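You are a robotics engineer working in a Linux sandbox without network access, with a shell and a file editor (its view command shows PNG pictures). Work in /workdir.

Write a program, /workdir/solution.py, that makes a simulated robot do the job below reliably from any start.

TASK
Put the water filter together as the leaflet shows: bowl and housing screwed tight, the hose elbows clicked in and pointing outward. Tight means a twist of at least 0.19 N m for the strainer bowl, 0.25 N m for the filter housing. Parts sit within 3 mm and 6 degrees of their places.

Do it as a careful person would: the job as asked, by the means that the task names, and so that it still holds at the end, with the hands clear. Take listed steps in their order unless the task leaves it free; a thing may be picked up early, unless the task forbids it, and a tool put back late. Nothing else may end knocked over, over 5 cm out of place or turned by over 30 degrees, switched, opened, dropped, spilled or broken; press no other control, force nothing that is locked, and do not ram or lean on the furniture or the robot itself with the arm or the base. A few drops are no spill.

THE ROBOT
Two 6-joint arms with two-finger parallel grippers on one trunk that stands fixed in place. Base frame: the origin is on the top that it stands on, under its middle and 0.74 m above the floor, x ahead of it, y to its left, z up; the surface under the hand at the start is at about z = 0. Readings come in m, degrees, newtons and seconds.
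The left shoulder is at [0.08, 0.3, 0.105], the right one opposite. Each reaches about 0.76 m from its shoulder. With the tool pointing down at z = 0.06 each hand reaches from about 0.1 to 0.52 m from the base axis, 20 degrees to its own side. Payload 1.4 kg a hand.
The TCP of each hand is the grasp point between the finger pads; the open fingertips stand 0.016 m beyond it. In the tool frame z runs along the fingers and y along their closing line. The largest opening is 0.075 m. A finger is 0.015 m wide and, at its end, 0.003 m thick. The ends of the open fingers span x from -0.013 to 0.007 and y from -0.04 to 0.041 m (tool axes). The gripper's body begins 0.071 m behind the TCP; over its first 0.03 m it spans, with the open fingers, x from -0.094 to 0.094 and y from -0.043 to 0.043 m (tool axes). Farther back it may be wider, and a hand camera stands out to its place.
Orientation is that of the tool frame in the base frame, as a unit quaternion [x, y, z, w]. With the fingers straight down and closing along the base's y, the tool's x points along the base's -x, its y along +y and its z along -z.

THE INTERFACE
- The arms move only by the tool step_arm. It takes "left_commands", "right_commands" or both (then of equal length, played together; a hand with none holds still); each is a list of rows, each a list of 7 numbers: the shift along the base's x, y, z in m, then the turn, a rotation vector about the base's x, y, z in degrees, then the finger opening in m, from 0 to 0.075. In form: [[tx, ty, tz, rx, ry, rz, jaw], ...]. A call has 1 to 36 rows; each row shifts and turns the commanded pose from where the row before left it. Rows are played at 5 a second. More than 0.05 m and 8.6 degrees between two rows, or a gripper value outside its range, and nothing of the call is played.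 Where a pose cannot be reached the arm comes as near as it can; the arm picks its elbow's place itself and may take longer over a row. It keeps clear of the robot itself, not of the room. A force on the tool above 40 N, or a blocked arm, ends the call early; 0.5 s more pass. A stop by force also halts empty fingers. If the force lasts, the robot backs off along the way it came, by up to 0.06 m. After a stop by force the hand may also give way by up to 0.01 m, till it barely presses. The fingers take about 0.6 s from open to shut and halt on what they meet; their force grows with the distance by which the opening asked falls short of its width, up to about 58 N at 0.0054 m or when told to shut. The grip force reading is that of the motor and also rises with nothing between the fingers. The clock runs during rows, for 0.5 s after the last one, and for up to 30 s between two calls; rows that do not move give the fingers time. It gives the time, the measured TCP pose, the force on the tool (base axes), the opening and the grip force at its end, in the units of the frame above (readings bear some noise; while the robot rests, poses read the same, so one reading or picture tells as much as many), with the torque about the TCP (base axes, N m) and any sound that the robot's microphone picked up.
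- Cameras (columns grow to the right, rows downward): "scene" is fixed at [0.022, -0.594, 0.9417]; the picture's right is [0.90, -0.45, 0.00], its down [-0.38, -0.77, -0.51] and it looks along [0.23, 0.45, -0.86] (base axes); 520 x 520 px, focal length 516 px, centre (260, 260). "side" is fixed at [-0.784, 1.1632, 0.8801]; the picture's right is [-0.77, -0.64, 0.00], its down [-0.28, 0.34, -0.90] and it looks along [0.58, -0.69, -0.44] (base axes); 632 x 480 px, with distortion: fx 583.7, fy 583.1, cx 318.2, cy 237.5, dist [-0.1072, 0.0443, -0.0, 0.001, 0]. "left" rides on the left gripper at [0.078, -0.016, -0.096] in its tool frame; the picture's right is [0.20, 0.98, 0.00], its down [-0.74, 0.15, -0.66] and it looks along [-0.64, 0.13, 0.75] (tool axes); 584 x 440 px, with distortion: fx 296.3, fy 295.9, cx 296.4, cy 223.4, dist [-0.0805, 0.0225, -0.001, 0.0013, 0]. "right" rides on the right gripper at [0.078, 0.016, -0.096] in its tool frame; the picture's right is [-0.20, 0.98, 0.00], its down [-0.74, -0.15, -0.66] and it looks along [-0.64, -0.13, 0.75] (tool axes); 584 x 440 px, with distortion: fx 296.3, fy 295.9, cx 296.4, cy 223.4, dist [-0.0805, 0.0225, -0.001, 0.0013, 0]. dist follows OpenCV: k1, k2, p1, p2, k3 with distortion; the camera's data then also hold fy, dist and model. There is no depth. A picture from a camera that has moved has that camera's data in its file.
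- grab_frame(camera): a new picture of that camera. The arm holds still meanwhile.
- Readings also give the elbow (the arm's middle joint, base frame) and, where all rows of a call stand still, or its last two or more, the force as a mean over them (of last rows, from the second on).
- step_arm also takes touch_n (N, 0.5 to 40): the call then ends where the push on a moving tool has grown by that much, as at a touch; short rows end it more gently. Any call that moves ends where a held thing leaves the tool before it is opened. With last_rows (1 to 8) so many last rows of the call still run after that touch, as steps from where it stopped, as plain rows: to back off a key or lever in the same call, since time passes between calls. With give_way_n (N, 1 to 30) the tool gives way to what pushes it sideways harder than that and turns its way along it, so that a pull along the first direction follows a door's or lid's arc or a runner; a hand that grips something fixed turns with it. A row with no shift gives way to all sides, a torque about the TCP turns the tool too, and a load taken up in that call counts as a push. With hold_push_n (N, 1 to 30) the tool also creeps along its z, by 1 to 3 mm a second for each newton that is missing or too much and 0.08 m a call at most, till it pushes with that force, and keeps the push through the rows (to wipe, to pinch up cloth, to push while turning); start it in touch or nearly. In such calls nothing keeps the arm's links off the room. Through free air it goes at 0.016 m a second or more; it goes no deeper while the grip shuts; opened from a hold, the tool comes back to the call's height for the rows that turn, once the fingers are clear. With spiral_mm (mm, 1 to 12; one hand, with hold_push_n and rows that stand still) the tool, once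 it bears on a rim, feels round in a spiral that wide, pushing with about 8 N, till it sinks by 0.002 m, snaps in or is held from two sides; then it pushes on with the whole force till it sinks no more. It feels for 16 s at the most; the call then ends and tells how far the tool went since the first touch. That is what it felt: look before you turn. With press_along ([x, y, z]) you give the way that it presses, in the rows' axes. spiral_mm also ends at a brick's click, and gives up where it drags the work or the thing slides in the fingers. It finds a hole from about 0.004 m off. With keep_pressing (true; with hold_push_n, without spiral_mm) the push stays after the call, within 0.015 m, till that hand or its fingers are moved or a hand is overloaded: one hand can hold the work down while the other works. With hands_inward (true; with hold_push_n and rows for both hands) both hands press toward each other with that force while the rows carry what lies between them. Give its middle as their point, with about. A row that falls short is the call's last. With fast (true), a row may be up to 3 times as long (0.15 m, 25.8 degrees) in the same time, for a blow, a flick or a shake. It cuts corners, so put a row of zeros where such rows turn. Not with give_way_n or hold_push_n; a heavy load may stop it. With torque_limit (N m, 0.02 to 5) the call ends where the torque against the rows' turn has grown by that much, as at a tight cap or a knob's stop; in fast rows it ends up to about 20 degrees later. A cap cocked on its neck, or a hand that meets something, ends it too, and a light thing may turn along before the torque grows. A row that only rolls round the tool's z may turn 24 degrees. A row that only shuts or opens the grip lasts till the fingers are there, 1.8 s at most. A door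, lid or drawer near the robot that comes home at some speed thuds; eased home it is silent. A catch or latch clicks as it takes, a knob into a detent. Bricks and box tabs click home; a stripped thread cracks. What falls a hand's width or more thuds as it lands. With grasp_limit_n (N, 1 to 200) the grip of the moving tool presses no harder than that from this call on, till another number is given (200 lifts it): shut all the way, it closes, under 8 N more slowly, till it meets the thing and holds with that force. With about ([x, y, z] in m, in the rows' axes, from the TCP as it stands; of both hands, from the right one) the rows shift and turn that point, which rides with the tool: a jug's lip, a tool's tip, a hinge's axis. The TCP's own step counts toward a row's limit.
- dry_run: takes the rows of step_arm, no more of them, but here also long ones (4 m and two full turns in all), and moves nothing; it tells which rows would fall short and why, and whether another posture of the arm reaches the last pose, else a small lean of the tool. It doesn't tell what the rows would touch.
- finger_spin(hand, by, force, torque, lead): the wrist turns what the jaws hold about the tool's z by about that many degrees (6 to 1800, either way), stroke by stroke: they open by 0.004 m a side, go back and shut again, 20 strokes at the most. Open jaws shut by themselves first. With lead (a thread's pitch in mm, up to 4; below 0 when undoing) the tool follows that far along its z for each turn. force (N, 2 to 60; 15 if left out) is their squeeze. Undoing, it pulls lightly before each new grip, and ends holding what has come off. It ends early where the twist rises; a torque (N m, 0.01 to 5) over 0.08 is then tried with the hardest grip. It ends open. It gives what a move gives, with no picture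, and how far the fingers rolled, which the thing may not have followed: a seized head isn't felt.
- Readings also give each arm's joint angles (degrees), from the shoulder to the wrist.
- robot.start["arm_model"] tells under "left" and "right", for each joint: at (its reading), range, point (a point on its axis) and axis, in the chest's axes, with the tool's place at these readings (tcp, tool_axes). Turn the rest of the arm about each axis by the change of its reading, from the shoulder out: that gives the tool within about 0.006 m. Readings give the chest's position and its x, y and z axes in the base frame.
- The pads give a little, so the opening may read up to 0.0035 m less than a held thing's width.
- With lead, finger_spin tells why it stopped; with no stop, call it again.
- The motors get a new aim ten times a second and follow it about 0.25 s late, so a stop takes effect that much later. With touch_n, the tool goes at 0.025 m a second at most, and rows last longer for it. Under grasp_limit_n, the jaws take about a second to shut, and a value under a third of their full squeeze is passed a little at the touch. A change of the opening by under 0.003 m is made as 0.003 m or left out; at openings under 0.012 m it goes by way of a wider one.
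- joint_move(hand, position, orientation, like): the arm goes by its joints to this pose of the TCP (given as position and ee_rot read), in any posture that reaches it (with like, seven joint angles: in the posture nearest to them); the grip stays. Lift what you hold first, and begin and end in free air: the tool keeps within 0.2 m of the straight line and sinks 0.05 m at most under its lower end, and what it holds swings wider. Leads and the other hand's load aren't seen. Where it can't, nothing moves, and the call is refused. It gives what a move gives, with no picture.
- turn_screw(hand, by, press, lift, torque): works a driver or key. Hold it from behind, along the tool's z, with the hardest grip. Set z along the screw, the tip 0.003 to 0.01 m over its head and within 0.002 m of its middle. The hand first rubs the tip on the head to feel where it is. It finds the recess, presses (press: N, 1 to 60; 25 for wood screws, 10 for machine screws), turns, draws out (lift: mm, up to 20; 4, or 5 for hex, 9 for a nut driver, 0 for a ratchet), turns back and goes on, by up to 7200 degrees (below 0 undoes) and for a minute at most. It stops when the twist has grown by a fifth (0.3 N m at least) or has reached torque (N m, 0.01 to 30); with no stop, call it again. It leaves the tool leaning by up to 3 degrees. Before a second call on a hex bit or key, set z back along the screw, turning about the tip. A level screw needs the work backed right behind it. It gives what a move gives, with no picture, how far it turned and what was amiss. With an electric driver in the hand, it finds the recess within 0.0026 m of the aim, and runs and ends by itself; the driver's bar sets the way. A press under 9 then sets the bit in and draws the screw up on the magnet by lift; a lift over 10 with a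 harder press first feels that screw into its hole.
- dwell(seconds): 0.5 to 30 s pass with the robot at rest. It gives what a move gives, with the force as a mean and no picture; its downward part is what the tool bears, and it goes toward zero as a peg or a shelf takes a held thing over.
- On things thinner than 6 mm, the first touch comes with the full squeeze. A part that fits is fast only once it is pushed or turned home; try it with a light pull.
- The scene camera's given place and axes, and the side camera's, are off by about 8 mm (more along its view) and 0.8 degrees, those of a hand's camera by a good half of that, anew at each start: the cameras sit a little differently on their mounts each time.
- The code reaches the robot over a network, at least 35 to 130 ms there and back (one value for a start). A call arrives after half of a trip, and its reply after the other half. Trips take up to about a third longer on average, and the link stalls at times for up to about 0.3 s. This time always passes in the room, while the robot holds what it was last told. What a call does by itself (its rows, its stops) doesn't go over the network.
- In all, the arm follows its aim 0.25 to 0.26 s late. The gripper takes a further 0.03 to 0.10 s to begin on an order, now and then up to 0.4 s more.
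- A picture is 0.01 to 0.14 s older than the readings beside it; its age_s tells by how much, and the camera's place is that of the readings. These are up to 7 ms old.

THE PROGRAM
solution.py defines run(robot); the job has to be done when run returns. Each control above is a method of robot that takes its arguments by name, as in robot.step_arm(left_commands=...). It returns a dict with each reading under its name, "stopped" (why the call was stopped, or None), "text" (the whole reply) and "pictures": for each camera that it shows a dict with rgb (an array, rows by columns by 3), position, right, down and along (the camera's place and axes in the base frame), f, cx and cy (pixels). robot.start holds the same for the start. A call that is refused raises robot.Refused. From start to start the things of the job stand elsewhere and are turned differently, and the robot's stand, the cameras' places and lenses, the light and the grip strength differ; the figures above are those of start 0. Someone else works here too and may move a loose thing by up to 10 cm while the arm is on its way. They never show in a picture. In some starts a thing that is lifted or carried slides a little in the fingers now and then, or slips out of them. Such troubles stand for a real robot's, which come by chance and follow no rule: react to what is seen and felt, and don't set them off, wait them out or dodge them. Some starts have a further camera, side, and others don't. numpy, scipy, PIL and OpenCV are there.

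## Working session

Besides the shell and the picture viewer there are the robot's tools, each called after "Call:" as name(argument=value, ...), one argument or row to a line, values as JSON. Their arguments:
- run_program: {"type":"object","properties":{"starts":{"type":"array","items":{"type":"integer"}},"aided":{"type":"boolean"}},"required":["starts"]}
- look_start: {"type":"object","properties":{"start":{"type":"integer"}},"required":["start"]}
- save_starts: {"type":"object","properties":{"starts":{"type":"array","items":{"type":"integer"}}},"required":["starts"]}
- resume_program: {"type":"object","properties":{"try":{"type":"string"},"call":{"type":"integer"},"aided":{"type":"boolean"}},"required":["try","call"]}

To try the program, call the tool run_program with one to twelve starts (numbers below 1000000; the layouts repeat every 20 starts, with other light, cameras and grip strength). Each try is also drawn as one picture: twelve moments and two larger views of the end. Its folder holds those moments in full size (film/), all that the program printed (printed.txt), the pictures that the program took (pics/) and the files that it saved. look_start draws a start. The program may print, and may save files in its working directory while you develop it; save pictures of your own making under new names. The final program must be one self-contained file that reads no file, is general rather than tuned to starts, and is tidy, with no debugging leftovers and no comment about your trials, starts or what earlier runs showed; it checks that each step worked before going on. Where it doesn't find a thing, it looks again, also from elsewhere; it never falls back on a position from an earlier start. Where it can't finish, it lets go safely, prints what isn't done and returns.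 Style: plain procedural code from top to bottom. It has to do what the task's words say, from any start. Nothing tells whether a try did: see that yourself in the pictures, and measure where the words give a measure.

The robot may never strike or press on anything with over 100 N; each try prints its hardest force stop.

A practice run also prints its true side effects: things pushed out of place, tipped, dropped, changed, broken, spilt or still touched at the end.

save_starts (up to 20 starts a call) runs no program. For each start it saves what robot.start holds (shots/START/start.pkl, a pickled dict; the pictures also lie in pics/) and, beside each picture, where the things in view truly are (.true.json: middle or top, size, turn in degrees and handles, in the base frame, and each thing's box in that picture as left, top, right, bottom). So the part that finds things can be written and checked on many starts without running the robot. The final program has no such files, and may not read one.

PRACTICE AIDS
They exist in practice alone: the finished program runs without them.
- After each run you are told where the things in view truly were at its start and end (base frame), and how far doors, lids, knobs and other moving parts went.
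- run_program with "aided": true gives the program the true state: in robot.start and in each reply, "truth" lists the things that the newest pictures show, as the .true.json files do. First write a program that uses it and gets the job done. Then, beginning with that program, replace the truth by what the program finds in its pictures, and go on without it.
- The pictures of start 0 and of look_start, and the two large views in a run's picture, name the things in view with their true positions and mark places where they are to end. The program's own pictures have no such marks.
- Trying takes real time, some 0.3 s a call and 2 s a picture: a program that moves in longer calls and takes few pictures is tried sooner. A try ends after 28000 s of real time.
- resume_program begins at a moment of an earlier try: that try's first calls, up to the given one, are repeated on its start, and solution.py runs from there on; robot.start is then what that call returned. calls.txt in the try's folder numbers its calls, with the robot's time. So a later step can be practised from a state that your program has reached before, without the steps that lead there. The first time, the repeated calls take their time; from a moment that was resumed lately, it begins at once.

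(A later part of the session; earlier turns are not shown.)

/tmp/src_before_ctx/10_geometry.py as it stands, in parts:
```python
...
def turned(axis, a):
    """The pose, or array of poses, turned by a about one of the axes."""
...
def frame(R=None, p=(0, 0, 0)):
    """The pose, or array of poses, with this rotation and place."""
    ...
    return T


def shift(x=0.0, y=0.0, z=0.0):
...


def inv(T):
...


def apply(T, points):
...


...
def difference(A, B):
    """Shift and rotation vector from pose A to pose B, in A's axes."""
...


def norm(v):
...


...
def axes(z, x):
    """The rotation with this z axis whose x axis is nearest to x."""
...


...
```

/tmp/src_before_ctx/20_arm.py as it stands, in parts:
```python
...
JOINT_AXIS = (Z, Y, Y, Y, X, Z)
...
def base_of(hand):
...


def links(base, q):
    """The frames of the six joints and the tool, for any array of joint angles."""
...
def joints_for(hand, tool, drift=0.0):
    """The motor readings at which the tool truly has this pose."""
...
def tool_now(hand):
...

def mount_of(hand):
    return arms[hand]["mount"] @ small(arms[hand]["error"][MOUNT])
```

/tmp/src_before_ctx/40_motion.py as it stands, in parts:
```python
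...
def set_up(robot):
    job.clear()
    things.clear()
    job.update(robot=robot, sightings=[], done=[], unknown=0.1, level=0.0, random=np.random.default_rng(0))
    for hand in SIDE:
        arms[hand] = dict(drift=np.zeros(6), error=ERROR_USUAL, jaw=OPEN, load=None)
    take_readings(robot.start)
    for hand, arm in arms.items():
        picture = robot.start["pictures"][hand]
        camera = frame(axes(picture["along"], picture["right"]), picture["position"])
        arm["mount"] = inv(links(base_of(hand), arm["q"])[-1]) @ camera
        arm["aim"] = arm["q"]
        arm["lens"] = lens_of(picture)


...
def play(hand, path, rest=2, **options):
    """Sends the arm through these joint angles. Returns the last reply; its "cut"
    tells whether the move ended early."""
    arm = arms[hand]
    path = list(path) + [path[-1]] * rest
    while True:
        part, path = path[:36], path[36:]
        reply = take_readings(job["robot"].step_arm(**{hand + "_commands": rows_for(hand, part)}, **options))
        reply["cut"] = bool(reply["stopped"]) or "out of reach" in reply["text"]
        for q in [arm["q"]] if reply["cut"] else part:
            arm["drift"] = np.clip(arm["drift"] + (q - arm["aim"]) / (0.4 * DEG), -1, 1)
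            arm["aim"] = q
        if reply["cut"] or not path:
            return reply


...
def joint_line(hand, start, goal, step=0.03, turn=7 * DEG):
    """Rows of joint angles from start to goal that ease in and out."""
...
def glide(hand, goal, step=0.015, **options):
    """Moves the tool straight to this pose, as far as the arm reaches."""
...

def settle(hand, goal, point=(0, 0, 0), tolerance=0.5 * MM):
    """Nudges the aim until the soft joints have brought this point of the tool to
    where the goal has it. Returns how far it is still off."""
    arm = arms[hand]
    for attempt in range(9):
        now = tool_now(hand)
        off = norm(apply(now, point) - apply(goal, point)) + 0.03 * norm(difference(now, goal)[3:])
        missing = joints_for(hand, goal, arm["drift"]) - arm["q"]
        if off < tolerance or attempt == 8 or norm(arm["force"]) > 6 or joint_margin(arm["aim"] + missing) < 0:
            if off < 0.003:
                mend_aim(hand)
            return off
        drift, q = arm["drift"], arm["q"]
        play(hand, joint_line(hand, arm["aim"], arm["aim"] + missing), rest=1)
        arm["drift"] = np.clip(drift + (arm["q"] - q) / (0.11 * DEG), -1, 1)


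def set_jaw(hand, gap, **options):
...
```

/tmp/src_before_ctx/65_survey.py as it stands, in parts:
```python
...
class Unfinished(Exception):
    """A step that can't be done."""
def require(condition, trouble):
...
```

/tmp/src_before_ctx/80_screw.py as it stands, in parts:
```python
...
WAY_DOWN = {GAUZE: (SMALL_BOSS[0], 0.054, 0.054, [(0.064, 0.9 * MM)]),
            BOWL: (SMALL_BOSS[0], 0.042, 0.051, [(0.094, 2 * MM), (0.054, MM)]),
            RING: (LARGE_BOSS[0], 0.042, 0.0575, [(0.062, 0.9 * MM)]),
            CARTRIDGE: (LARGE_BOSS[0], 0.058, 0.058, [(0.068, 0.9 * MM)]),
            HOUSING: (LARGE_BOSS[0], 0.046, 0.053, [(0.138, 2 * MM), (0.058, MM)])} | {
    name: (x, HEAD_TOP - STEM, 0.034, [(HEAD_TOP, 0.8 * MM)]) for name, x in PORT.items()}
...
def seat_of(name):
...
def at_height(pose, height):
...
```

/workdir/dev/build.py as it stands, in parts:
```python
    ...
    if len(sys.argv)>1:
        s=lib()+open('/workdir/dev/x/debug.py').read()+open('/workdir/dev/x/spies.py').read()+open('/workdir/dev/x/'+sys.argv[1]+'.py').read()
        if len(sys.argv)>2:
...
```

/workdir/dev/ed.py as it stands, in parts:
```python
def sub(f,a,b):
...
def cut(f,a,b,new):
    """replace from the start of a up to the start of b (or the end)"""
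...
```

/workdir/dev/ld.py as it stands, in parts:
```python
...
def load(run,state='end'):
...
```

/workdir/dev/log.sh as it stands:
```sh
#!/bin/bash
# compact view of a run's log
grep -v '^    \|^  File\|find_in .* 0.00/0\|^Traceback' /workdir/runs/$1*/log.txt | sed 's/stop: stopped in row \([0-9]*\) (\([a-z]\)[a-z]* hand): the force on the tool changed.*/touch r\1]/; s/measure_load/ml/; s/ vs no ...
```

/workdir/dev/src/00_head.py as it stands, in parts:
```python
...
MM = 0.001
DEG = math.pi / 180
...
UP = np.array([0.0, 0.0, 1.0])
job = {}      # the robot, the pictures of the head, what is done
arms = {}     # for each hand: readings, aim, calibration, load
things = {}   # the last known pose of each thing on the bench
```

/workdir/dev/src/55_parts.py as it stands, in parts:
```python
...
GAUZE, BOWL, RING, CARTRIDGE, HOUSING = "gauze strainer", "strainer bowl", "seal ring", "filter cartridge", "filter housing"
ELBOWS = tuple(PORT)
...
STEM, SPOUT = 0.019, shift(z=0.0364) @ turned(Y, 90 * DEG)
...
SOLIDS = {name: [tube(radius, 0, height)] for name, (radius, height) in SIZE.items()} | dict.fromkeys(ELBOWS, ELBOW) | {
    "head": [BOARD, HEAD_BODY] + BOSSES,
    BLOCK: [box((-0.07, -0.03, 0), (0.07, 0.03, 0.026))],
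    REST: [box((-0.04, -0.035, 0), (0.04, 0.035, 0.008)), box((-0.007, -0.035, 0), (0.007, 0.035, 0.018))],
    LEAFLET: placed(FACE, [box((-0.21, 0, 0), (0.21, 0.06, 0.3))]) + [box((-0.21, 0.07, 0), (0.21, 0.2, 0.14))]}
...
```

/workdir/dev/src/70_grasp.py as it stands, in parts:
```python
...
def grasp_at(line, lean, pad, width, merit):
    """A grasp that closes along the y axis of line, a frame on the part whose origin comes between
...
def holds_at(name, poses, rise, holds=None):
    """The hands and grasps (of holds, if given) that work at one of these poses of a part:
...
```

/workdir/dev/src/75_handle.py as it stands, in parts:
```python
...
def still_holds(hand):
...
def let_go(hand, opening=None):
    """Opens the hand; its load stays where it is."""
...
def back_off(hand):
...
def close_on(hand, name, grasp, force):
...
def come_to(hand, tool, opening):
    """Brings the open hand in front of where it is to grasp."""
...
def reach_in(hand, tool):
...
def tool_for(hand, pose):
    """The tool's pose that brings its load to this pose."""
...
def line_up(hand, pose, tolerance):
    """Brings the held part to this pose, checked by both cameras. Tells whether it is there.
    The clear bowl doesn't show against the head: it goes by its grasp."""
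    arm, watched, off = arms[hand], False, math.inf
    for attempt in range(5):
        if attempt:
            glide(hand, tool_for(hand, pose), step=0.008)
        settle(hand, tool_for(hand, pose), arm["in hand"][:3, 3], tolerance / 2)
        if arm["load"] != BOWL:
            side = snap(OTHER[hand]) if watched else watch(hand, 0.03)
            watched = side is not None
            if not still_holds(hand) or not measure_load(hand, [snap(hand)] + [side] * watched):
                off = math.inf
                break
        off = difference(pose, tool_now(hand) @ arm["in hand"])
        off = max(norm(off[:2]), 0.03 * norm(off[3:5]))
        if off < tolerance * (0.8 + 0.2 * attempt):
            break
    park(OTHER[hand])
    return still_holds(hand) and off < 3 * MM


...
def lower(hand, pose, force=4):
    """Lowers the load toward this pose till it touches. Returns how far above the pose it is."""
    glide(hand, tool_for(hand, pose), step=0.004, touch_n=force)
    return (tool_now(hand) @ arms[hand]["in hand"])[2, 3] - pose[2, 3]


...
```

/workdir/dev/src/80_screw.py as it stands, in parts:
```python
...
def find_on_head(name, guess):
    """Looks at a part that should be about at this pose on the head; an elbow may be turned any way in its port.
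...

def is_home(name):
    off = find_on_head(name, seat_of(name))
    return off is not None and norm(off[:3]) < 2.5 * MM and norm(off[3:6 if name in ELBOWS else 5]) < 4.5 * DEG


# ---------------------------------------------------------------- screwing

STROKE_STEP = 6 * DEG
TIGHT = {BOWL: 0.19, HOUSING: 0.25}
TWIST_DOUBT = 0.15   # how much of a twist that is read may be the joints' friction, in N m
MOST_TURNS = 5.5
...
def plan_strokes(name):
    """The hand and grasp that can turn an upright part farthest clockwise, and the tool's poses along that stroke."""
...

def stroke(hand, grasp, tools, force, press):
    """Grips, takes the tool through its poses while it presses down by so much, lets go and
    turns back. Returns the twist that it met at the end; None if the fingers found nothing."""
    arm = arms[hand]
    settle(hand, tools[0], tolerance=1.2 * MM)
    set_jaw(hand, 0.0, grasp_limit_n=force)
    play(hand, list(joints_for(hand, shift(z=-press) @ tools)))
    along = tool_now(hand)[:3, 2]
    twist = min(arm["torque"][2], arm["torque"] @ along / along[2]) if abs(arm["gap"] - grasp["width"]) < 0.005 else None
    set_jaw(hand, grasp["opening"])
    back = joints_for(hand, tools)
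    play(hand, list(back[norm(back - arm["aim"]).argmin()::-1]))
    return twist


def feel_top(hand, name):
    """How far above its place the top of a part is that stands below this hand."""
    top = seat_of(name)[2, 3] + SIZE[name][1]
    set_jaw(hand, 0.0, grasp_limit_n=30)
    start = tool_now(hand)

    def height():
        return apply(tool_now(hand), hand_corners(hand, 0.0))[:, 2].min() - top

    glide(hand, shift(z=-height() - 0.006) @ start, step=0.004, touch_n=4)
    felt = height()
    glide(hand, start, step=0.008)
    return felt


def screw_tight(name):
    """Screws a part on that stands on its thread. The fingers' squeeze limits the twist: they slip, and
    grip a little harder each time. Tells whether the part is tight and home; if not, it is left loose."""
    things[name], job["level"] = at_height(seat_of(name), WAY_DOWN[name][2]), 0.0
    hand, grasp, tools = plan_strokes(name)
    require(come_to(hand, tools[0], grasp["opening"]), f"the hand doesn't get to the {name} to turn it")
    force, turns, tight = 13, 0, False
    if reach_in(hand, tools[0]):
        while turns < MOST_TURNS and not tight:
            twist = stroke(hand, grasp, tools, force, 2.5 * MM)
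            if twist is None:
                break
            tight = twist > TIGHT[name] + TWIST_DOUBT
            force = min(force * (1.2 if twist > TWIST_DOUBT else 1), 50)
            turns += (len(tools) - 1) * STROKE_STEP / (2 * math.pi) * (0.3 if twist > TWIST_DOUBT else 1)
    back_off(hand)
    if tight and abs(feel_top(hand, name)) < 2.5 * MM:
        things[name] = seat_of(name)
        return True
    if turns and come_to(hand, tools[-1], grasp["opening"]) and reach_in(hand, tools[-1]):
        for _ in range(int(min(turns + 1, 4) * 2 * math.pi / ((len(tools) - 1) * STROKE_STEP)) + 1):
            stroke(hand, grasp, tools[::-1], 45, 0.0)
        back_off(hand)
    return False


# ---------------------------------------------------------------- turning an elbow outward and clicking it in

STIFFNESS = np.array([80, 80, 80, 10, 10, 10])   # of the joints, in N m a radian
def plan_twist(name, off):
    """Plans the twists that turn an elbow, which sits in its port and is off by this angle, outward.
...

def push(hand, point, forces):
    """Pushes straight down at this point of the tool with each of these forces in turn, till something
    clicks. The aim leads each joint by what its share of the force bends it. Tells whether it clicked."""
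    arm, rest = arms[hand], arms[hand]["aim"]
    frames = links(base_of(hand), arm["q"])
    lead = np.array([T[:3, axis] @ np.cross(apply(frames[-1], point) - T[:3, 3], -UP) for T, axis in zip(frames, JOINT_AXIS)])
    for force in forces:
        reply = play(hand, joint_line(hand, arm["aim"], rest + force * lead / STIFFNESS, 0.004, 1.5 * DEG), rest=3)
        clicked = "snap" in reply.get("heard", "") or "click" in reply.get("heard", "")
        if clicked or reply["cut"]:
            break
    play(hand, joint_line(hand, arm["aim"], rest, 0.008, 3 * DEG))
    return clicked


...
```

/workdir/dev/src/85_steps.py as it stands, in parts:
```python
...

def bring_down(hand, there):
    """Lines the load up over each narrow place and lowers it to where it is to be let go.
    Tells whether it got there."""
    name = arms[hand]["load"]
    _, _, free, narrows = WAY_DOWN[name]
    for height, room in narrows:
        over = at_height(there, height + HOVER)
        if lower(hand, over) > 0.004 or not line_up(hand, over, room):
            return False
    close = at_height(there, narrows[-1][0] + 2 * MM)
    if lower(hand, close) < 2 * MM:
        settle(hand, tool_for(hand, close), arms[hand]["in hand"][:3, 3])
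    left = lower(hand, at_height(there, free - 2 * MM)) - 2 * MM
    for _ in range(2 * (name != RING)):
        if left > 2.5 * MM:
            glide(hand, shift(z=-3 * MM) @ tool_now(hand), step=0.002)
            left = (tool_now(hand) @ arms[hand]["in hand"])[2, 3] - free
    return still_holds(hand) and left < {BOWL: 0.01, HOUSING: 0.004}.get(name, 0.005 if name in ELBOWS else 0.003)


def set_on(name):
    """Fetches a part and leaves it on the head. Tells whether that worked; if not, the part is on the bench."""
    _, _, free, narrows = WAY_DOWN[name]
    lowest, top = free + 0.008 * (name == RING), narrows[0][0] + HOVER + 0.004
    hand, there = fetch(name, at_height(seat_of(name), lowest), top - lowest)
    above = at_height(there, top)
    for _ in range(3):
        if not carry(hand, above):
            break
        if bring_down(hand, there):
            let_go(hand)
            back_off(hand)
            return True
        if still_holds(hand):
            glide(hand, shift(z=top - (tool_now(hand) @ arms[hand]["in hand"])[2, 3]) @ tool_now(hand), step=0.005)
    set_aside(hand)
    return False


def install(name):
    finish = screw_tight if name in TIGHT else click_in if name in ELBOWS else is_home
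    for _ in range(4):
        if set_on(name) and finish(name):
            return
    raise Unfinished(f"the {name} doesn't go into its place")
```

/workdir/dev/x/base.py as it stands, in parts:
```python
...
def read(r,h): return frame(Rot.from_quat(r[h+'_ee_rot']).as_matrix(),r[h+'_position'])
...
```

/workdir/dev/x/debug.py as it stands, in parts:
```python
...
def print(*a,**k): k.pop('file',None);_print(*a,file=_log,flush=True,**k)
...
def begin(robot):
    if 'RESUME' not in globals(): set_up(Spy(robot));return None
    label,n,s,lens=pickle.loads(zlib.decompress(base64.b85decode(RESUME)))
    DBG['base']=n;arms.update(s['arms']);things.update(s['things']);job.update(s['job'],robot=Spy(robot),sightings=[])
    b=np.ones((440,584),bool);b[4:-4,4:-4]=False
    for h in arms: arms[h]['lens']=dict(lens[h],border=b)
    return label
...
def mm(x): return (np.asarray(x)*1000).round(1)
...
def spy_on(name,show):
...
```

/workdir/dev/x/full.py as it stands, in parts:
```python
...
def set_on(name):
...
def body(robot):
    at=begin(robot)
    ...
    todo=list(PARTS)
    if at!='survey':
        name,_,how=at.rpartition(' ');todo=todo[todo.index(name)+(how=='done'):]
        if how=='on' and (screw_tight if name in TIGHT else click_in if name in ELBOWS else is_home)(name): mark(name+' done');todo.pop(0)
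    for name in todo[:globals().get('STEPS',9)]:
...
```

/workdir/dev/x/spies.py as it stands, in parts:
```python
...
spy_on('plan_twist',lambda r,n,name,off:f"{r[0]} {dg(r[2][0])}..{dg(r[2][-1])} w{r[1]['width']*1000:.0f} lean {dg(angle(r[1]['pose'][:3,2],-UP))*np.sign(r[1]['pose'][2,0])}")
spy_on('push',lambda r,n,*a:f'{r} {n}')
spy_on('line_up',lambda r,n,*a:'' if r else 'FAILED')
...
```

```bash
cd /workdir/dev; cat ed.py; python3 - <<'E'
from ed import *
sub('src/40_motion.py','''        for q in [arm["q"]] if reply["cut"] else part:''','''        job["heard"] += reply.get("heard", "")
        for q in [arm["q"]] if reply["cut"] or "hold_push_n" in options else part:''')
sub('src/40_motion.py','''job.update(robot=robot, sightings=[], done=[], unknown=0.1''','''job.update(robot=robot, sightings=[], heard="", unknown=0.1''')
sub('src/40_motion.py','''def settle(hand, goal, point=(0, 0, 0), tolerance=0.5 * MM):
    """Nudges the aim until the soft joints have brought this point of the tool to
    where the goal has it. Returns how far it is still off."""''','''def sink(hand, distance):
    """Lets the tool creep straight down by about this distance, or till it bears lightly on something."""
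    play(hand, [arms[hand]["aim"]], rest=math.ceil(distance / 0.0038), hold_push_n=3, press_along=[0, 0, -1])


def settle(hand, goal, point=(0, 0, 0), tolerance=0.5 * MM):
    """Nudges the aim until the soft joints have brought this point of the tool to
    where the goal has it; the height matters least. Returns how far it is still off."""''')
sub('src/40_motion.py','''        off = norm(apply(now, point) - apply(goal, point)) + 0.03 * norm(difference(now, goal)[3:])
        missing = joints_for(hand, goal, arm["drift"]) - arm["q"]''','''        off = norm((apply(now, point) - apply(goal, point)) * [1, 1, 0.5]) + 0.02 * norm(difference(now, goal)[3:])
        missing = (joints_for(hand, goal, arm["drift"]) - arm["q"]) * (1 if off > 0.002 else 0.7)''')
cut('src/85_steps.py','    close = at_height(there, narrows[-1][0] + 2 * MM)','def set_on','''    close = at_height(there, narrows[-1][0] + 2.5 * MM)
    for attempt in range(4):
        lower(hand, close)
        settle(hand, tool_for(hand, close), arms[hand]["in hand"][:3, 3])
        sink(hand, close[2, 3] - free)
        left = (load_now(hand) - at_height(there, free))[:3, 3]
        if not still_holds(hand):
            break
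        if left[2] < SHORT_OF_IT[name] and (name != RING or norm(left[:2]) < (0.5 + 0.2 * attempt) * MM):
            return True
    return False


''')
sub('src/85_steps.py','''def bring_down(''','''SHORT_OF_IT = {GAUZE: 0.003, BOWL: 0.01, RING: 0.003, CARTRIDGE: 0.003, HOUSING: 0.004} | dict.fromkeys(ELBOWS, 0.004)


def bring_down(''')
sub('src/85_steps.py','''top - (tool_now(hand) @ arms[hand]["in hand"])[2, 3])''','''top - load_now(hand)[2, 3])''')
sub('src/85_steps.py','''else click_in if name in ELBOWS else is_home''','''else click_in if name in ELBOWS else seat_ring if name == RING else is_home''')
sub('src/85_steps.py','''    above = at_height(there, top)
''','''    above, job["heard"] = at_height(there, top), ""
''')
sub('src/20_arm.py','''def mount_of(hand):''','''def load_now(hand):
    return tool_now(hand) @ arms[hand]["in hand"]


def mount_of(hand):''')
import re
for f in ('src/58_space.py','src/75_handle.py'):
    s=open(f).read()
    s=s.replace('(tool_now(hand) @ arms[hand]["in hand"])','load_now(hand)').replace('tool_now(hand) @ arms[hand]["in hand"]','load_now(hand)').replace('tool_now(hand) @ arm["in hand"]','load_now(hand)')
    open(f,'w').write(s)
cut('src/80_screw.py','def is_home(name):','# ---------------------------------------------------------------- screwing','''def is_seated(name, off):
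    return off is not None and norm(off[:3]) < 2.2 * MM and norm(off[3:6 if name in ELBOWS else 5]) < 3.5 * DEG


def is_home(name):
    return is_seated(name, find_on_head(name, seat_of(name)))


def touch_top(name, poses, gap, start, force):
    """Comes down from the height start on a part at one of these poses, with the fingertips
    this far apart along its y, till they meet it with this force. Returns the hand."""
    top = shift(z=2 * SOLIDS[name][0][2][2] + STEM * (name in ELBOWS))
    grasps = [dict(grasp_at(top, lean, (0.001, 0.016), gap, 1), opening=gap) for lean in (0, -10, 10, 20)]
    job["level"], holds = 0.0, holds_at(name, poses, start, [(1, hand, grasp, None, None) for hand in arms for grasp in grasps])
    require(holds, f"no hand can press the {name} down")
    _, hand, grasp, pose, _ = holds[0]
    tool = pose @ grasp["pose"]
    require(come_to(hand, tool, gap), f"the hand doesn't get to the {name} to press it down")
    glide(hand, shift(z=start) @ tool, step=0.008)
    settle(hand, shift(z=start) @ tool)
    glide(hand, shift(z=-0.004) @ tool, step=0.004, touch_n=force)
    return hand


def seat_ring(name):
    """Presses the ring down where it hangs on the boss. Tells whether it lies on the head."""
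    for _ in range(6):
        seat, off = seat_of(name), find_on_head(name, seat_of(name))
        if off is None or is_seated(name, off):
            return off is not None
        level = frame(axes(UP, seat[:3, :3] @ [off[3], off[4], 0]), seat[:3, 3]) @ turned(Z, np.radians([0, 180]))
        back_off(touch_top(name, level, 0.049, 0.022, 8))
    return False


''')
cut('src/80_screw.py','def stroke(hand','def feel_top','''def stroke(hand, grasp, tools, force, press):
    """Grips, takes the tool through its poses while it presses down by so much, lets go and
    turns back. Returns the twist that it met at the end; None if the fingers found nothing.
    They roll off a part that resists more than their squeeze can bear."""
    arm = arms[hand]
    settle(hand, tools[0], tolerance=MM)
    set_jaw(hand, 0.0, grasp_limit_n=force)
    if abs(arm["gap"] - grasp["width"]) > 0.005:
        set_jaw(hand, grasp["opening"])
        return None
    play(hand, list(joints_for(hand, shift(z=-press) @ tools)))
    along = tool_now(hand)[:3, 2]
    twist = min(arm["torque"][2], arm["torque"] @ along / along[2]) if arm["gap"] > grasp["width"] - 0.005 else 1.1 * TWIST_DOUBT
    set_jaw(hand, grasp["opening"])
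    back = joints_for(hand, tools)
    play(hand, list(back[norm(back - arm["aim"]).argmin()::-1]))
    return twist


''')
cut('src/80_screw.py','def screw_tight(name):','# ---------------------------------------------------------------- turning an elbow','''def screw_on(name, hand, grasp, tools):
    """Turns a part till it is tight. The fingers' squeeze limits the twist: they slip, and
    grip a little harder each time. Returns whether it is tight, and about how many turns it took."""
    force, turns, tight = 14, 0, False
    require(come_to(hand, tools[0], grasp["opening"]), f"the hand doesn't get to the {name} to turn it")
    if reach_in(hand, tools[0]):
        while turns < MOST_TURNS and not tight:
            twist = stroke(hand, grasp, tools, force, 2.5 * MM)
            if twist is None:
                break
            tight = twist > TIGHT[name] + TWIST_DOUBT
            force = min(force * (1.2 if twist > TWIST_DOUBT else 1), 50)
            turns += (len(tools) - 1) * STROKE_STEP / (2 * math.pi) * (0.3 if twist > TWIST_DOUBT else 1)
    back_off(hand)
    return tight, turns


def screw_tight(name):
    """Screws a part on that stands on its thread; one that binds too high up is undone
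    and begun again. Tells whether it is tight and home; if not, it is left loose."""
    things[name], job["level"] = at_height(seat_of(name), WAY_DOWN[name][2]), 0.0
    hand, grasp, tools = plan_strokes(name)
    for _ in range(2):
        tight, turns = screw_on(name, hand, grasp, tools)
        if tight and abs(feel_top(hand, name)) < 2.5 * MM:
            things[name] = seat_of(name)
            return True
        if turns and come_to(hand, tools[-1], grasp["opening"]) and reach_in(hand, tools[-1]):
            for _ in range(int(min(turns + 1, 4) * 2 * math.pi / ((len(tools) - 1) * STROKE_STEP)) + 1):
                stroke(hand, grasp, tools[::-1], 45, 0.0)
            back_off(hand)
    return False


''')
cut('src/80_screw.py','def push(hand, point, forces):',None,'''def has_clicked():
    return "snap" in job["heard"] or "click" in job["heard"]


def push(hand, point):
    """Pushes straight down at this point of the tool, harder and harder till something clicks.
    The aim leads each joint by what its share of the force bends it."""
    arm, rest = arms[hand], arms[hand]["aim"]
    frames = links(base_of(hand), arm["q"])
    lead = np.array([T[:3, axis] @ np.cross(apply(frames[-1], point) - T[:3, 3], -UP) for T, axis in zip(frames, JOINT_AXIS)])
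    for force in (8, 14, 20, 26, 31, 36):
        if has_clicked() or play(hand, joint_line(hand, arm["aim"], rest + force * lead / STIFFNESS, 0.004, 1.5 * DEG), rest=3)["cut"]:
            break
    play(hand, joint_line(hand, arm["aim"], rest, 0.008, 3 * DEG))


def twist_outward(name, off):
    """Turns an elbow toward its way, and if it gets there pushes it in the same grip."""
    hand, grasp, turns = plan_twist(name, off[5])
    tools = shift(z=off[2]) @ seat_of(name) @ turned(Z, turns) @ grasp["pose"]
    require(come_to(hand, tools[0], grasp["opening"]), f"the hand doesn't get to the {name} to turn it")
    if reach_in(hand, tools[0]) and close_on(hand, name, grasp, 50):
        play(hand, list(joints_for(hand, tools)))
        settle(hand, tools[-1])
        if turns[-1] == 0 and grasp["width"] > 0.015:
            push(hand, inv(grasp["pose"])[:3, 3])
    let_go(hand, grasp["opening"])
    back_off(hand)


def click_in(name):
    """Turns an elbow that stands in its port outward and pushes it home, from its top if need be.
    Tells whether it is there."""
    presses, job["level"] = 0, 0.0
    for _ in range(9):
        off = find_on_head(name, shift(z=MM) @ frame(axes(UP, things[name][:3, 0]), seat_of(name)[:3, 3]))
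        if off is None or is_seated(name, off) and has_clicked():
            return off is not None
        if abs(off[5]) > 2.5 * DEG:
            twist_outward(name, off)
            continue
        require(presses < 3, f"the {name} doesn't click in")
        hand = touch_top(name, seat_of(name) @ turned(Z, np.radians(np.arange(0, 360, 30))), 0.0, off[2] + 0.008, 3)
        push(hand, (0.001, 0, 0.016))
        back_off(hand)
        presses += 1
    return False


''')
E
tail -5 src/80_screw.py; grep -n '"done"' src/*
```

```text
def sub(f,a,b):
    f='/workdir/dev/'+f;s=open(f).read();assert s.count(a)==1,(f,a,s.count(a));open(f,'w').write(s.replace(a,b))
def cut(f,a,b,new):
    """replace from the start of a up to the start of b (or the end)"""
    f='/workdir/dev/'+f;s=open(f).read();assert s.count(a)==1,(f,a,s.count(a));i=s.index(a);j=s.index(b,i+1) if b else len(s);open(f,'w').write(s[:i]+new+s[j:])
        back_off(hand)
        presses += 1
    return False
```

```bash
cd /workdir/dev; python3 - <<'E'
from ed import *
sub('src/80_screw.py','''    top = shift(z=2 * SOLIDS[name][0][2][2] + STEM * (name in ELBOWS))
    grasps = [dict(grasp_at(top, lean''','''    _, middle, half = SOLIDS[name][0]
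    grasps = [dict(grasp_at(middle @ shift(z=half[2]), lean''')
sub('src/80_screw.py','''    job["level"], holds = 0.0, holds_at(''','''    holds = holds_at(''')
sub('src/80_screw.py','''    things[name], job["level"] = at_height(seat_of(name), WAY_DOWN[name][2]), 0.0''','''    things[name] = at_height(seat_of(name), WAY_DOWN[name][2])''')
sub('src/80_screw.py','''    presses, job["level"] = 0, 0.0''','''    presses = 0''')
cut('src/85_steps.py','def install(name):',None,'''def make_fast(name):
    """Does what is left to do for a part that has been set on the head. Tells whether it is home."""
    job["level"] = 0.0
    return (screw_tight if name in TIGHT else click_in if name in ELBOWS else seat_ring if name == RING else is_home)(name)


def install(name):
    for _ in range(4):
        if set_on(name) and make_fast(name):
            return
    raise Unfinished(f"the {name} doesn't go into its place")


''')
sub('x/full.py','(screw_tight if name in TIGHT else click_in if name in ELBOWS else is_home)(name)','make_fast(name)')
sub('x/debug.py',"job.update(s['job'],robot","job['heard']='';job.update(s['job'],robot")
sub('x/spies.py',"spy_on('push',lambda r,n,*a:f'{r} {n}')","spy_on('push',lambda r,n,*a:f'{has_clicked()} {n}')\nspy_on('touch_top',lambda r,n,name,*a:f'{r} at {mm(apply(inv(seat_of(name))@tool_now(r),[0.001,0,0.016]))}')\nspy_on('sink',lambda r,n,hand,*a:str(mm(apply(inv(seat_of(arms[hand]['load'])),load_now(hand)[:3,3]))))")
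import pickle,glob,collections
c=collections.Counter()
for f in glob.glob('/workdir/runs/*/dbg.pkl'):
    for name,kw,r in pickle.load(open(f,'rb'))['calls']:
        if r.get('heard'): c[r['heard']]+=1
print(c)
E
python3 build.py full
```

```text
Counter({'snap': 5, 'thud': 1})
```

Call:
run_program(
  starts=[1,2,3,9],
  aided=true,
)

```text
start 1: the program ran to its end; ended at 1855 s after 888 calls; force stops 0; side effects: none; picture: runs/025_start1/film.png
truly, at the start (base frame, m): gauze strainer middle [0.453, 0.143, 0.02], turned -48.0 degrees; seal ring middle [0.232, -0.177, 0.02], turned 81.0 degrees; filter cartridge middle [0.44, 0.035, 0.04], turned 135.0 degrees; strainer bowl middle [0.332, 0.453, 0.024], turned -121.0 degrees; filter housing middle [0.439, -0.262, 0.029], turned -119.0 degrees; hose elbow middle [0.232, 0.034, 0.008], turned 174.0 degrees; hose elbow middle [0.261, 0.267, 0.008], turned 7.0 degrees; elbow block middle [0.425, 0.29, 0.013], turned -90.0 degrees; seal rest middle [0.232, -0.177, 0.009], turned -99.0 degrees; filter leaflet middle [0.662, 0.006, 0.133], turned -94.0 degrees
truly, at the end (base frame, m): gauze strainer middle [0.349, 0.048, 0.074], turned -67.0 degrees; seal ring middle [0.35, -0.045, 0.044], turned -125.0 degrees; filter cartridge middle [0.35, -0.045, 0.098], turned 140.0 degrees; strainer bowl middle [0.35, 0.048, 0.071], turned -160.0 degrees; filter housing middle [0.35, -0.045, 0.095], turned 160.0 degrees; hose elbow middle [0.35, 0.138, 0.047], turned -90.0 degrees; hose elbow middle [0.35, -0.138, 0.047], turned -90.0 degrees; seal rest middle [0.232, -0.177, 0.009], turned -99.0 degrees; elbow block middle [0.425, 0.29, 0.013], turned -90.0 degrees

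start 2: the program ran to its end; ended at 1914 s after 802 calls; force stops 0; side effects: none; picture: runs/025_start2/film.png
truly, at the start (base frame, m): gauze strainer middle [0.252, 0.112, 0.02], turned 139.0 degrees; seal ring middle [0.37, -0.483, 0.02], turned 67.0 degrees; filter cartridge middle [0.099, -0.475, 0.04], turned -65.0 degrees; strainer bowl middle [0.258, -0.024, 0.024], turned -175.0 degrees; filter housing middle [0.244, -0.363, 0.029], turned 64.0 degrees; hose elbow middle [0.289, 0.18, 0.008], turned -31.0 degrees; hose elbow middle [0.345, -0.021, 0.013], turned 173.0 degrees; seal rest middle [0.37, -0.483, 0.009], turned -113.0 degrees; elbow block middle [0.425, 0.09, 0.013], turned -90.0 degrees; filter leaflet middle [0.64, -0.145, 0.133], turned -79.0 degrees
truly, at the end (base frame, m): gauze strainer middle [0.351, -0.152, 0.074], turned 99.0 degrees; seal ring middle [0.35, -0.245, 0.044], turned 109.0 degrees; filter cartridge middle [0.35, -0.245, 0.098], turned 49.0 degrees; strainer bowl middle [0.35, -0.152, 0.071], turned 138.0 degrees; filter housing middle [0.35, -0.245, 0.095], turned -176.0 degrees; hose elbow middle [0.35, -0.062, 0.047], turned -90.0 degrees; hose elbow middle [0.35, -0.338, 0.047], turned -89.0 degrees; seal rest middle [0.37, -0.483, 0.009], turned -113.0 degrees; elbow block middle [0.425, 0.09, 0.013], turned -90.0 degrees

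start 3: the program ran to its end; ended at 1074 s after 454 calls; force stops 0; side effects: none; picture: runs/025_start3/film.png
truly, at the start (base frame, m): gauze strainer middle [0.463, 0.234, 0.02], turned -60.0 degrees; seal ring middle [0.373, -0.103, 0.02], turned 96.0 degrees; filter cartridge middle [0.224, 0.185, 0.04], turned 17.0 degrees; strainer bowl middle [0.246, 0.448, 0.024], turned 141.0 degrees; filter housing middle [0.491, -0.201, 0.029], turned 3.0 degrees; hose elbow middle [0.464, 0.355, 0.008], turned 112.0 degrees; hose elbow middle [0.15, 0.452, 0.008], turned -165.0 degrees; elbow block middle [0.425, 0.49, 0.013], turned -90.0 degrees; seal rest middle [0.373, -0.103, 0.009], turned -84.0 degrees; filter leaflet middle [0.653, 0.294, 0.133], turned -86.0 degrees
truly, at the end (base frame, m): gauze strainer middle [0.35, 0.248, 0.074], turned -65.0 degrees; seal ring middle [0.35, 0.155, 0.051], turned 64.0 degrees; filter cartridge middle [0.224, 0.185, 0.04], turned 17.0 degrees; strainer bowl middle [0.35, 0.248, 0.071], turned -101.0 degrees; filter housing middle [0.491, -0.201, 0.029], turned 3.0 degrees; hose elbow middle [0.464, 0.355, 0.008], turned 112.0 degrees; hose elbow middle [0.15, 0.452, 0.008], turned -165.0 degrees; filter leaflet middle [0.653, 0.294, 0.133], turned -86.0 degrees; seal rest middle [0.373, -0.103, 0.009], turned -84.0 degrees; elbow block middle [0.425, 0.49, 0.013], turned -90.0 degrees
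EXC Unfinished('no hand can get at the seal ring') ['seal ring aside']

start 9: the program ran to its end; ended at 1802 s after 781 calls; force stops 0; side effects: none; picture: runs/025_start9/film.png
truly, at the start (base frame, m): gauze strainer middle [0.414, 0.059, 0.02], turned -94.0 degrees; seal ring middle [0.153, -0.196, 0.02], turned 79.0 degrees; filter cartridge middle [0.383, -0.095, 0.04], turned 33.0 degrees; strainer bowl middle [0.433, 0.183, 0.024], turned 41.0 degrees; filter housing middle [0.378, -0.229, 0.029], turned 121.0 degrees; hose elbow middle [0.151, 0.139, 0.008], turned 86.0 degrees; hose elbow middle [0.429, 0.285, 0.008], turned 118.0 degrees; elbow block middle [0.375, 0.34, 0.013], turned -90.0 degrees; filter leaflet middle [0.613, 0.104, 0.133], turned -86.0 degrees; seal rest middle [0.153, -0.196, 0.009], turned -101.0 degrees
truly, at the end (base frame, m): gauze strainer middle [0.3, 0.098, 0.074], turned -101.0 degrees; seal ring middle [0.3, 0.005, 0.044], turned 145.0 degrees; filter cartridge middle [0.3, 0.005, 0.098], turned 50.0 degrees; strainer bowl middle [0.3, 0.098, 0.071], turned -88.0 degrees; filter housing middle [0.3, 0.005, 0.095], turned -128.0 degrees; hose elbow middle [0.3, 0.188, 0.047], turned -90.0 degrees; hose elbow middle [0.3, -0.088, 0.047], turned -90.0 degrees; elbow block middle [0.375, 0.34, 0.013], turned -90.0 degrees; seal rest middle [0.153, -0.196, 0.009], turned -101.0 degrees
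```

```bash
cd /workdir/dev; ./log.sh 025_start3; echo; ./log.sh 025_start1
```

```text
== mark survey call 87 view 36
 found 11 t 308.5
 find_in gauze 0.77/2
 plan_for gauze left merit 0.96 lean -0 w26
 close_on True gap 24.7 force 5.4
 ml True [42, 41] [-0.8 0.9 -1.9] [ 0.7 1.2 -0. ]
 ml True [44, 43] [-0.6 0.4 -1.9] [ 0.2 1.4 -0. ]
 sink [ 0.4 -0.4 0.5]
 bring_down True at [ 0.4 -0.4 0.5]
== mark gauze on call 129 view 45
 find_on_head gauze [ 0.1 -0.3 -0.3] [-0.3 -0.5 -0. ]
== mark gauze done call 138 view 49
 t 400.8 cpu 42
 find_open_end [(49, 0.0), (50, 0.0), (51, 1.6), (52, 0.0), (53, 1.9), (54, -0.4), (55, 2.4)]
 plan_for bowl left merit 0.54 lean 68 w48 RELAY to [0.25 0.46 0.02] z[-0.5 -0.9 0. ]
 close_on True gap 47.3 force 32.3
 [ 169 touch r10]
 plan_for bowl left merit 0.75 lean 42 w48
 pick FAILED
 find_open_end [(60, -0.0), (61, -0.0), (62, 3.0), (63, -0.0), (64, 2.9), (65, 2.5)]
 plan_for bowl left merit 0.75 lean 50 w48
 close_on True gap 47.5 force 31.3
 sink [ 0.3 -0.4 8.6]
 bring_down True at [ 0.3 -0.4 8.6]
== mark bowl on call 218 view 67
 plan_strokes left 26 lean 8.0
 twist 0.01; twist 0.04; twist 0.01; twist -0.0; twist 0.01; twist 0.04; twist 0.02; twist 0.24; twist 0.3; twist 0.15; [ 272 stop: stopped in row 16 (left hand): the held thing left the tool; the commanded pose is now the ]
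 twist 0.17; twist 0.17; twist 0.36; [ 290 touch r9]
 feel_top 0.1
== mark bowl done call 291 view 67
 t 840.6 cpu 55
 plan_for seal ring left merit 0.83 lean -15 w5
 close_on True gap 5.5 force 8.9
 ml True [71, 70] [-1.6 0.4 4.1] [-2. 0.7 -0. ]
 ml True [73, 72] [-1.5 0.5 4.2] [-2.1 0.8 -0. ]
 sink [-0.6 2.5 19.2]
 sink [-0.5 0.2 21.3]
 sink [-1.8 1.1 18.4]
 sink [ 0.3 0.3 20.8]
 bring_down False at [ 0.3 0.3 20.8]
 ml True [75, 74] [-1.3 0.4 4. ] [-2.6 0.7 -0. ]
 sink [-0. 0.2 20.8]
 sink [-0.6 3. 18.1]
 sink [-0.1 -0.3 20.6]
 sink [ 0. 2.9 19. ]
 bring_down False at [ 0. 2.9 19. ]
 ml True [77, 76] [-1.3 0.6 3.8] [-2.5 0.8 -0. ]
 sink [ 0.3 0.2 20.6]
 sink [ 1.2 1.9 20.6]
 sink [ 0.3 0.5 20.7]
 sink [-0.1 0.7 20.5]
 bring_down False at [-0.1 0.7 20.5]
 [ 447 touch r5]
 set_aside done
== mark seal ring aside call 449 view 78
<run_path>.Unfinished: no hand can get at the seal ring

== mark survey call 107 view 43
 found 11 t 345.5
 plan_for gauze left merit 0.92 lean -12 w26
 close_on True gap 25.0 force 10.3
 ml True [47, 46] [ 0.5 0.9 -1.6] [ 1. -0.7 -0. ]
 ml True [49, 48] [ 0.1 0.4 -1.8] [ 0.5 -0. -0. ]
 ml True [51, 50] [ 0.3 0.2 -1.6] [ 0.5 -0.2 -0. ]
 sink [0.1 0.6 1.4]
 bring_down True at [0.1 0.6 1.4]
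== mark gauze on call 175 view 52
 find_on_head gauze [-0.4 1.1 -0.4] [ 0.7 0. -0. ]
== mark gauze done call 184 view 56
 t 458.8 cpu 52
 find_open_end [(56, 0.0), (57, 0.0), (58, 2.6), (59, 1.4), (60, 2.3)]
 plan_for bowl left merit 0.77 lean 42 w48
 close_on True gap 46.7 force 30.3
 sink [-0.7 -0.7 9.8]
 bring_down True at [-0.7 -0.7 9.8]
== mark bowl on call 218 view 62
 plan_strokes left 21 lean 16.0
 twist 0.04; twist 0.04; twist -0.0; twist 0.03; twist 0.06; twist 0.08; twist 0.04; twist 0.06; twist 0.17; twist 0.18; twist 0.29; twist 0.4; [ 291 touch r9]
 feel_top 0.8
== mark bowl done call 292 view 62
 t 740.6 cpu 54
 plan_for seal ring right merit 0.93 lean -0 w5
 close_on True gap 5.3 force 11.9
 ml True [66, 65] [2.1 0.7 1.3] [-1.4 1.1 0. ]
 ml True [68, 67] [1.9 0.4 1.1] [-1.1 1.1 0. ]
 sink [-0.2 -0.8 17.4]
 sink [ 0.2 -0.1 17.1]
 bring_down True at [ 0.2 -0.1 17.1]
== mark seal ring on call 353 view 69
 find_on_head seal ring [ 0.2 -0.2 -0.5] [ 0. -0.6 0. ]
== mark seal ring done call 358 view 71
 t 850.9 cpu 59
 plan_for cartridge right merit 0.86 lean -24 w38
 close_on True gap 36.2 force 13.7
 ml True [75, 74] [0.2 0. 5.3] [-0.2 -1.5 -0. ]
 sink [0.2 0.2 0.6]
 bring_down True at [0.2 0.2 0.6]
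== mark cartridge on call 397 view 76
 find_on_head cartridge [-1. -0.2 -0.4] [-0. 0.3 0. ]
== mark cartridge done call 403 view 78
 t 934.3 cpu 64
 find_open_end [(78, -0.0), (79, 0.0), (80, 3.0), (81, 3.0)]
 plan_for housing right merit 0.76 lean 42 w57
 close_on True gap 56.4 force 40.1
 ml True [84, 83] [-2.4 0.4 -0.3] [ 0.2 1.7 -0. ]
 bring_down False at [-0.2 0.6 27. ]
 go FAILED after 0
 ml True [86, 85] [-2.9 -0.2 -0.9] [ 0. 2.1 -0. ]
 bring_down False at [-1.4 2.3 25.5]
 ml True [88, 87] [-1.6 -0.4 -1.3] [-0.4 1. -0. ]
 ml True [90, 89] [-1.9 -0.2 -1.1] [-0.3 1.3 -0. ]
 go FAILED after 0
 ml True [92, 91] [-3.2 1.1 -1.3] [ 0.4 1.7 -0. ]
 ml True [94, 93] [-1.6 0.5 -1.7] [ 0.2 1.1 -0. ]
 ml True [96, 95] [-2.2 0.9 -1.7] [ 0.2 1.3 -0. ]
 sink [1.5 0.5 8.2]
 bring_down True at [1.5 0.5 8.2]
== mark housing on call 498 view 97
 plan_strokes right 16 lean 16.0
 twist 0.03; twist 0.0; twist 0.01; twist 0.05; twist 0.0; twist 0.04; twist 0.07; twist 0.04; twist -0.08; twist -0.06; twist -0.02; twist 0.11; twist 0.27; twist 0.35; twist 0.37; twist 0.68; [ 595 touch r9]
 feel_top 1.7
== mark housing done call 596 view 97
 t 1390.4 cpu 109
 plan_for green elbow left merit 0.64 lean 50 w48
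 close_on True gap 47.4 force 26.4
 ml True [101, 100] [-1.2 -1.1 0.2] [ 0.1 0.6 -0.1]
 ml True [103, 102] [-1. -0.4 0.3] [ 0.4 0.4 -0.2]
 ml True [105, 104] [-1. -0.6 0.3] [ 0.1 0.7 -0.1]
 sink [-0.5 -1. 16.7]
 sink [-0. -0.3 11.6]
 bring_down True at [-0. -0.3 11.6]
== mark green elbow on call 665 view 106
 find_on_head green elbow [-0. -0.1 0.6] [ 0.1 -0.5 77.6]
 plan_twist left 77.6..0.0 w20 lean -20.0
 close_on True gap 19.9 force 51.7
 push True 4
 find_on_head green elbow [-0.3 -0. -0.2] [-0. 1. -0.7]
== mark green elbow done call 705 view 110
 t 1573.2 cpu 118
 plan_for orange elbow right merit 0.70 lean 50 w48
 close_on True gap 47.4 force 25.4
 ml True [114, 113] [-0.2 0.2 -1.5] [ 0.4 -0.2 -0.3]
 sink [-0.9 1.4 17.7]
 sink [-0.7 0.3 17.1]
 sink [-1.3 1.4 18. ]
 sink [-0.4 -0.1 16.8]
 bring_down False at [-0.4 -0.1 16.8]
 ml True [116, 115] [-1.6 -0.5 -1.7] [-0.9 0.4 0.3]
 ml True [118, 117] [-0.8 0.6 -1.8] [ 0.4 -0.2 -0.3]
 ml True [120, 119] [-1.2 -0.6 -1.4] [-0.6 0.1 0.1]
 ml True [122, 121] [-0.7 0.3 -1.8] [ 0.1 -0.1 -0.3]
 sink [-0.3 0.6 16.7]
 sink [-0.9 2.7 17.9]
 sink [ 0.1 -0.1 15.6]
 sink [ 0.5 0.2 13. ]
 bring_down True at [ 0.5 0.2 13. ]
== mark orange elbow on call 848 view 123
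 find_on_head orange elbow [-0.2 0.1 0.7] [ -0. 0.1 -83.2]
 plan_twist right -83.2..0.0 w48 lean -0.0
 close_on True gap 47.3 force 51.9
 push True 4
 find_on_head orange elbow [ 0. 0.1 -0.3] [-0.1 -0. -0.2]
== mark orange elbow done call 887 view 127
 t 1849.5 cpu 130
```

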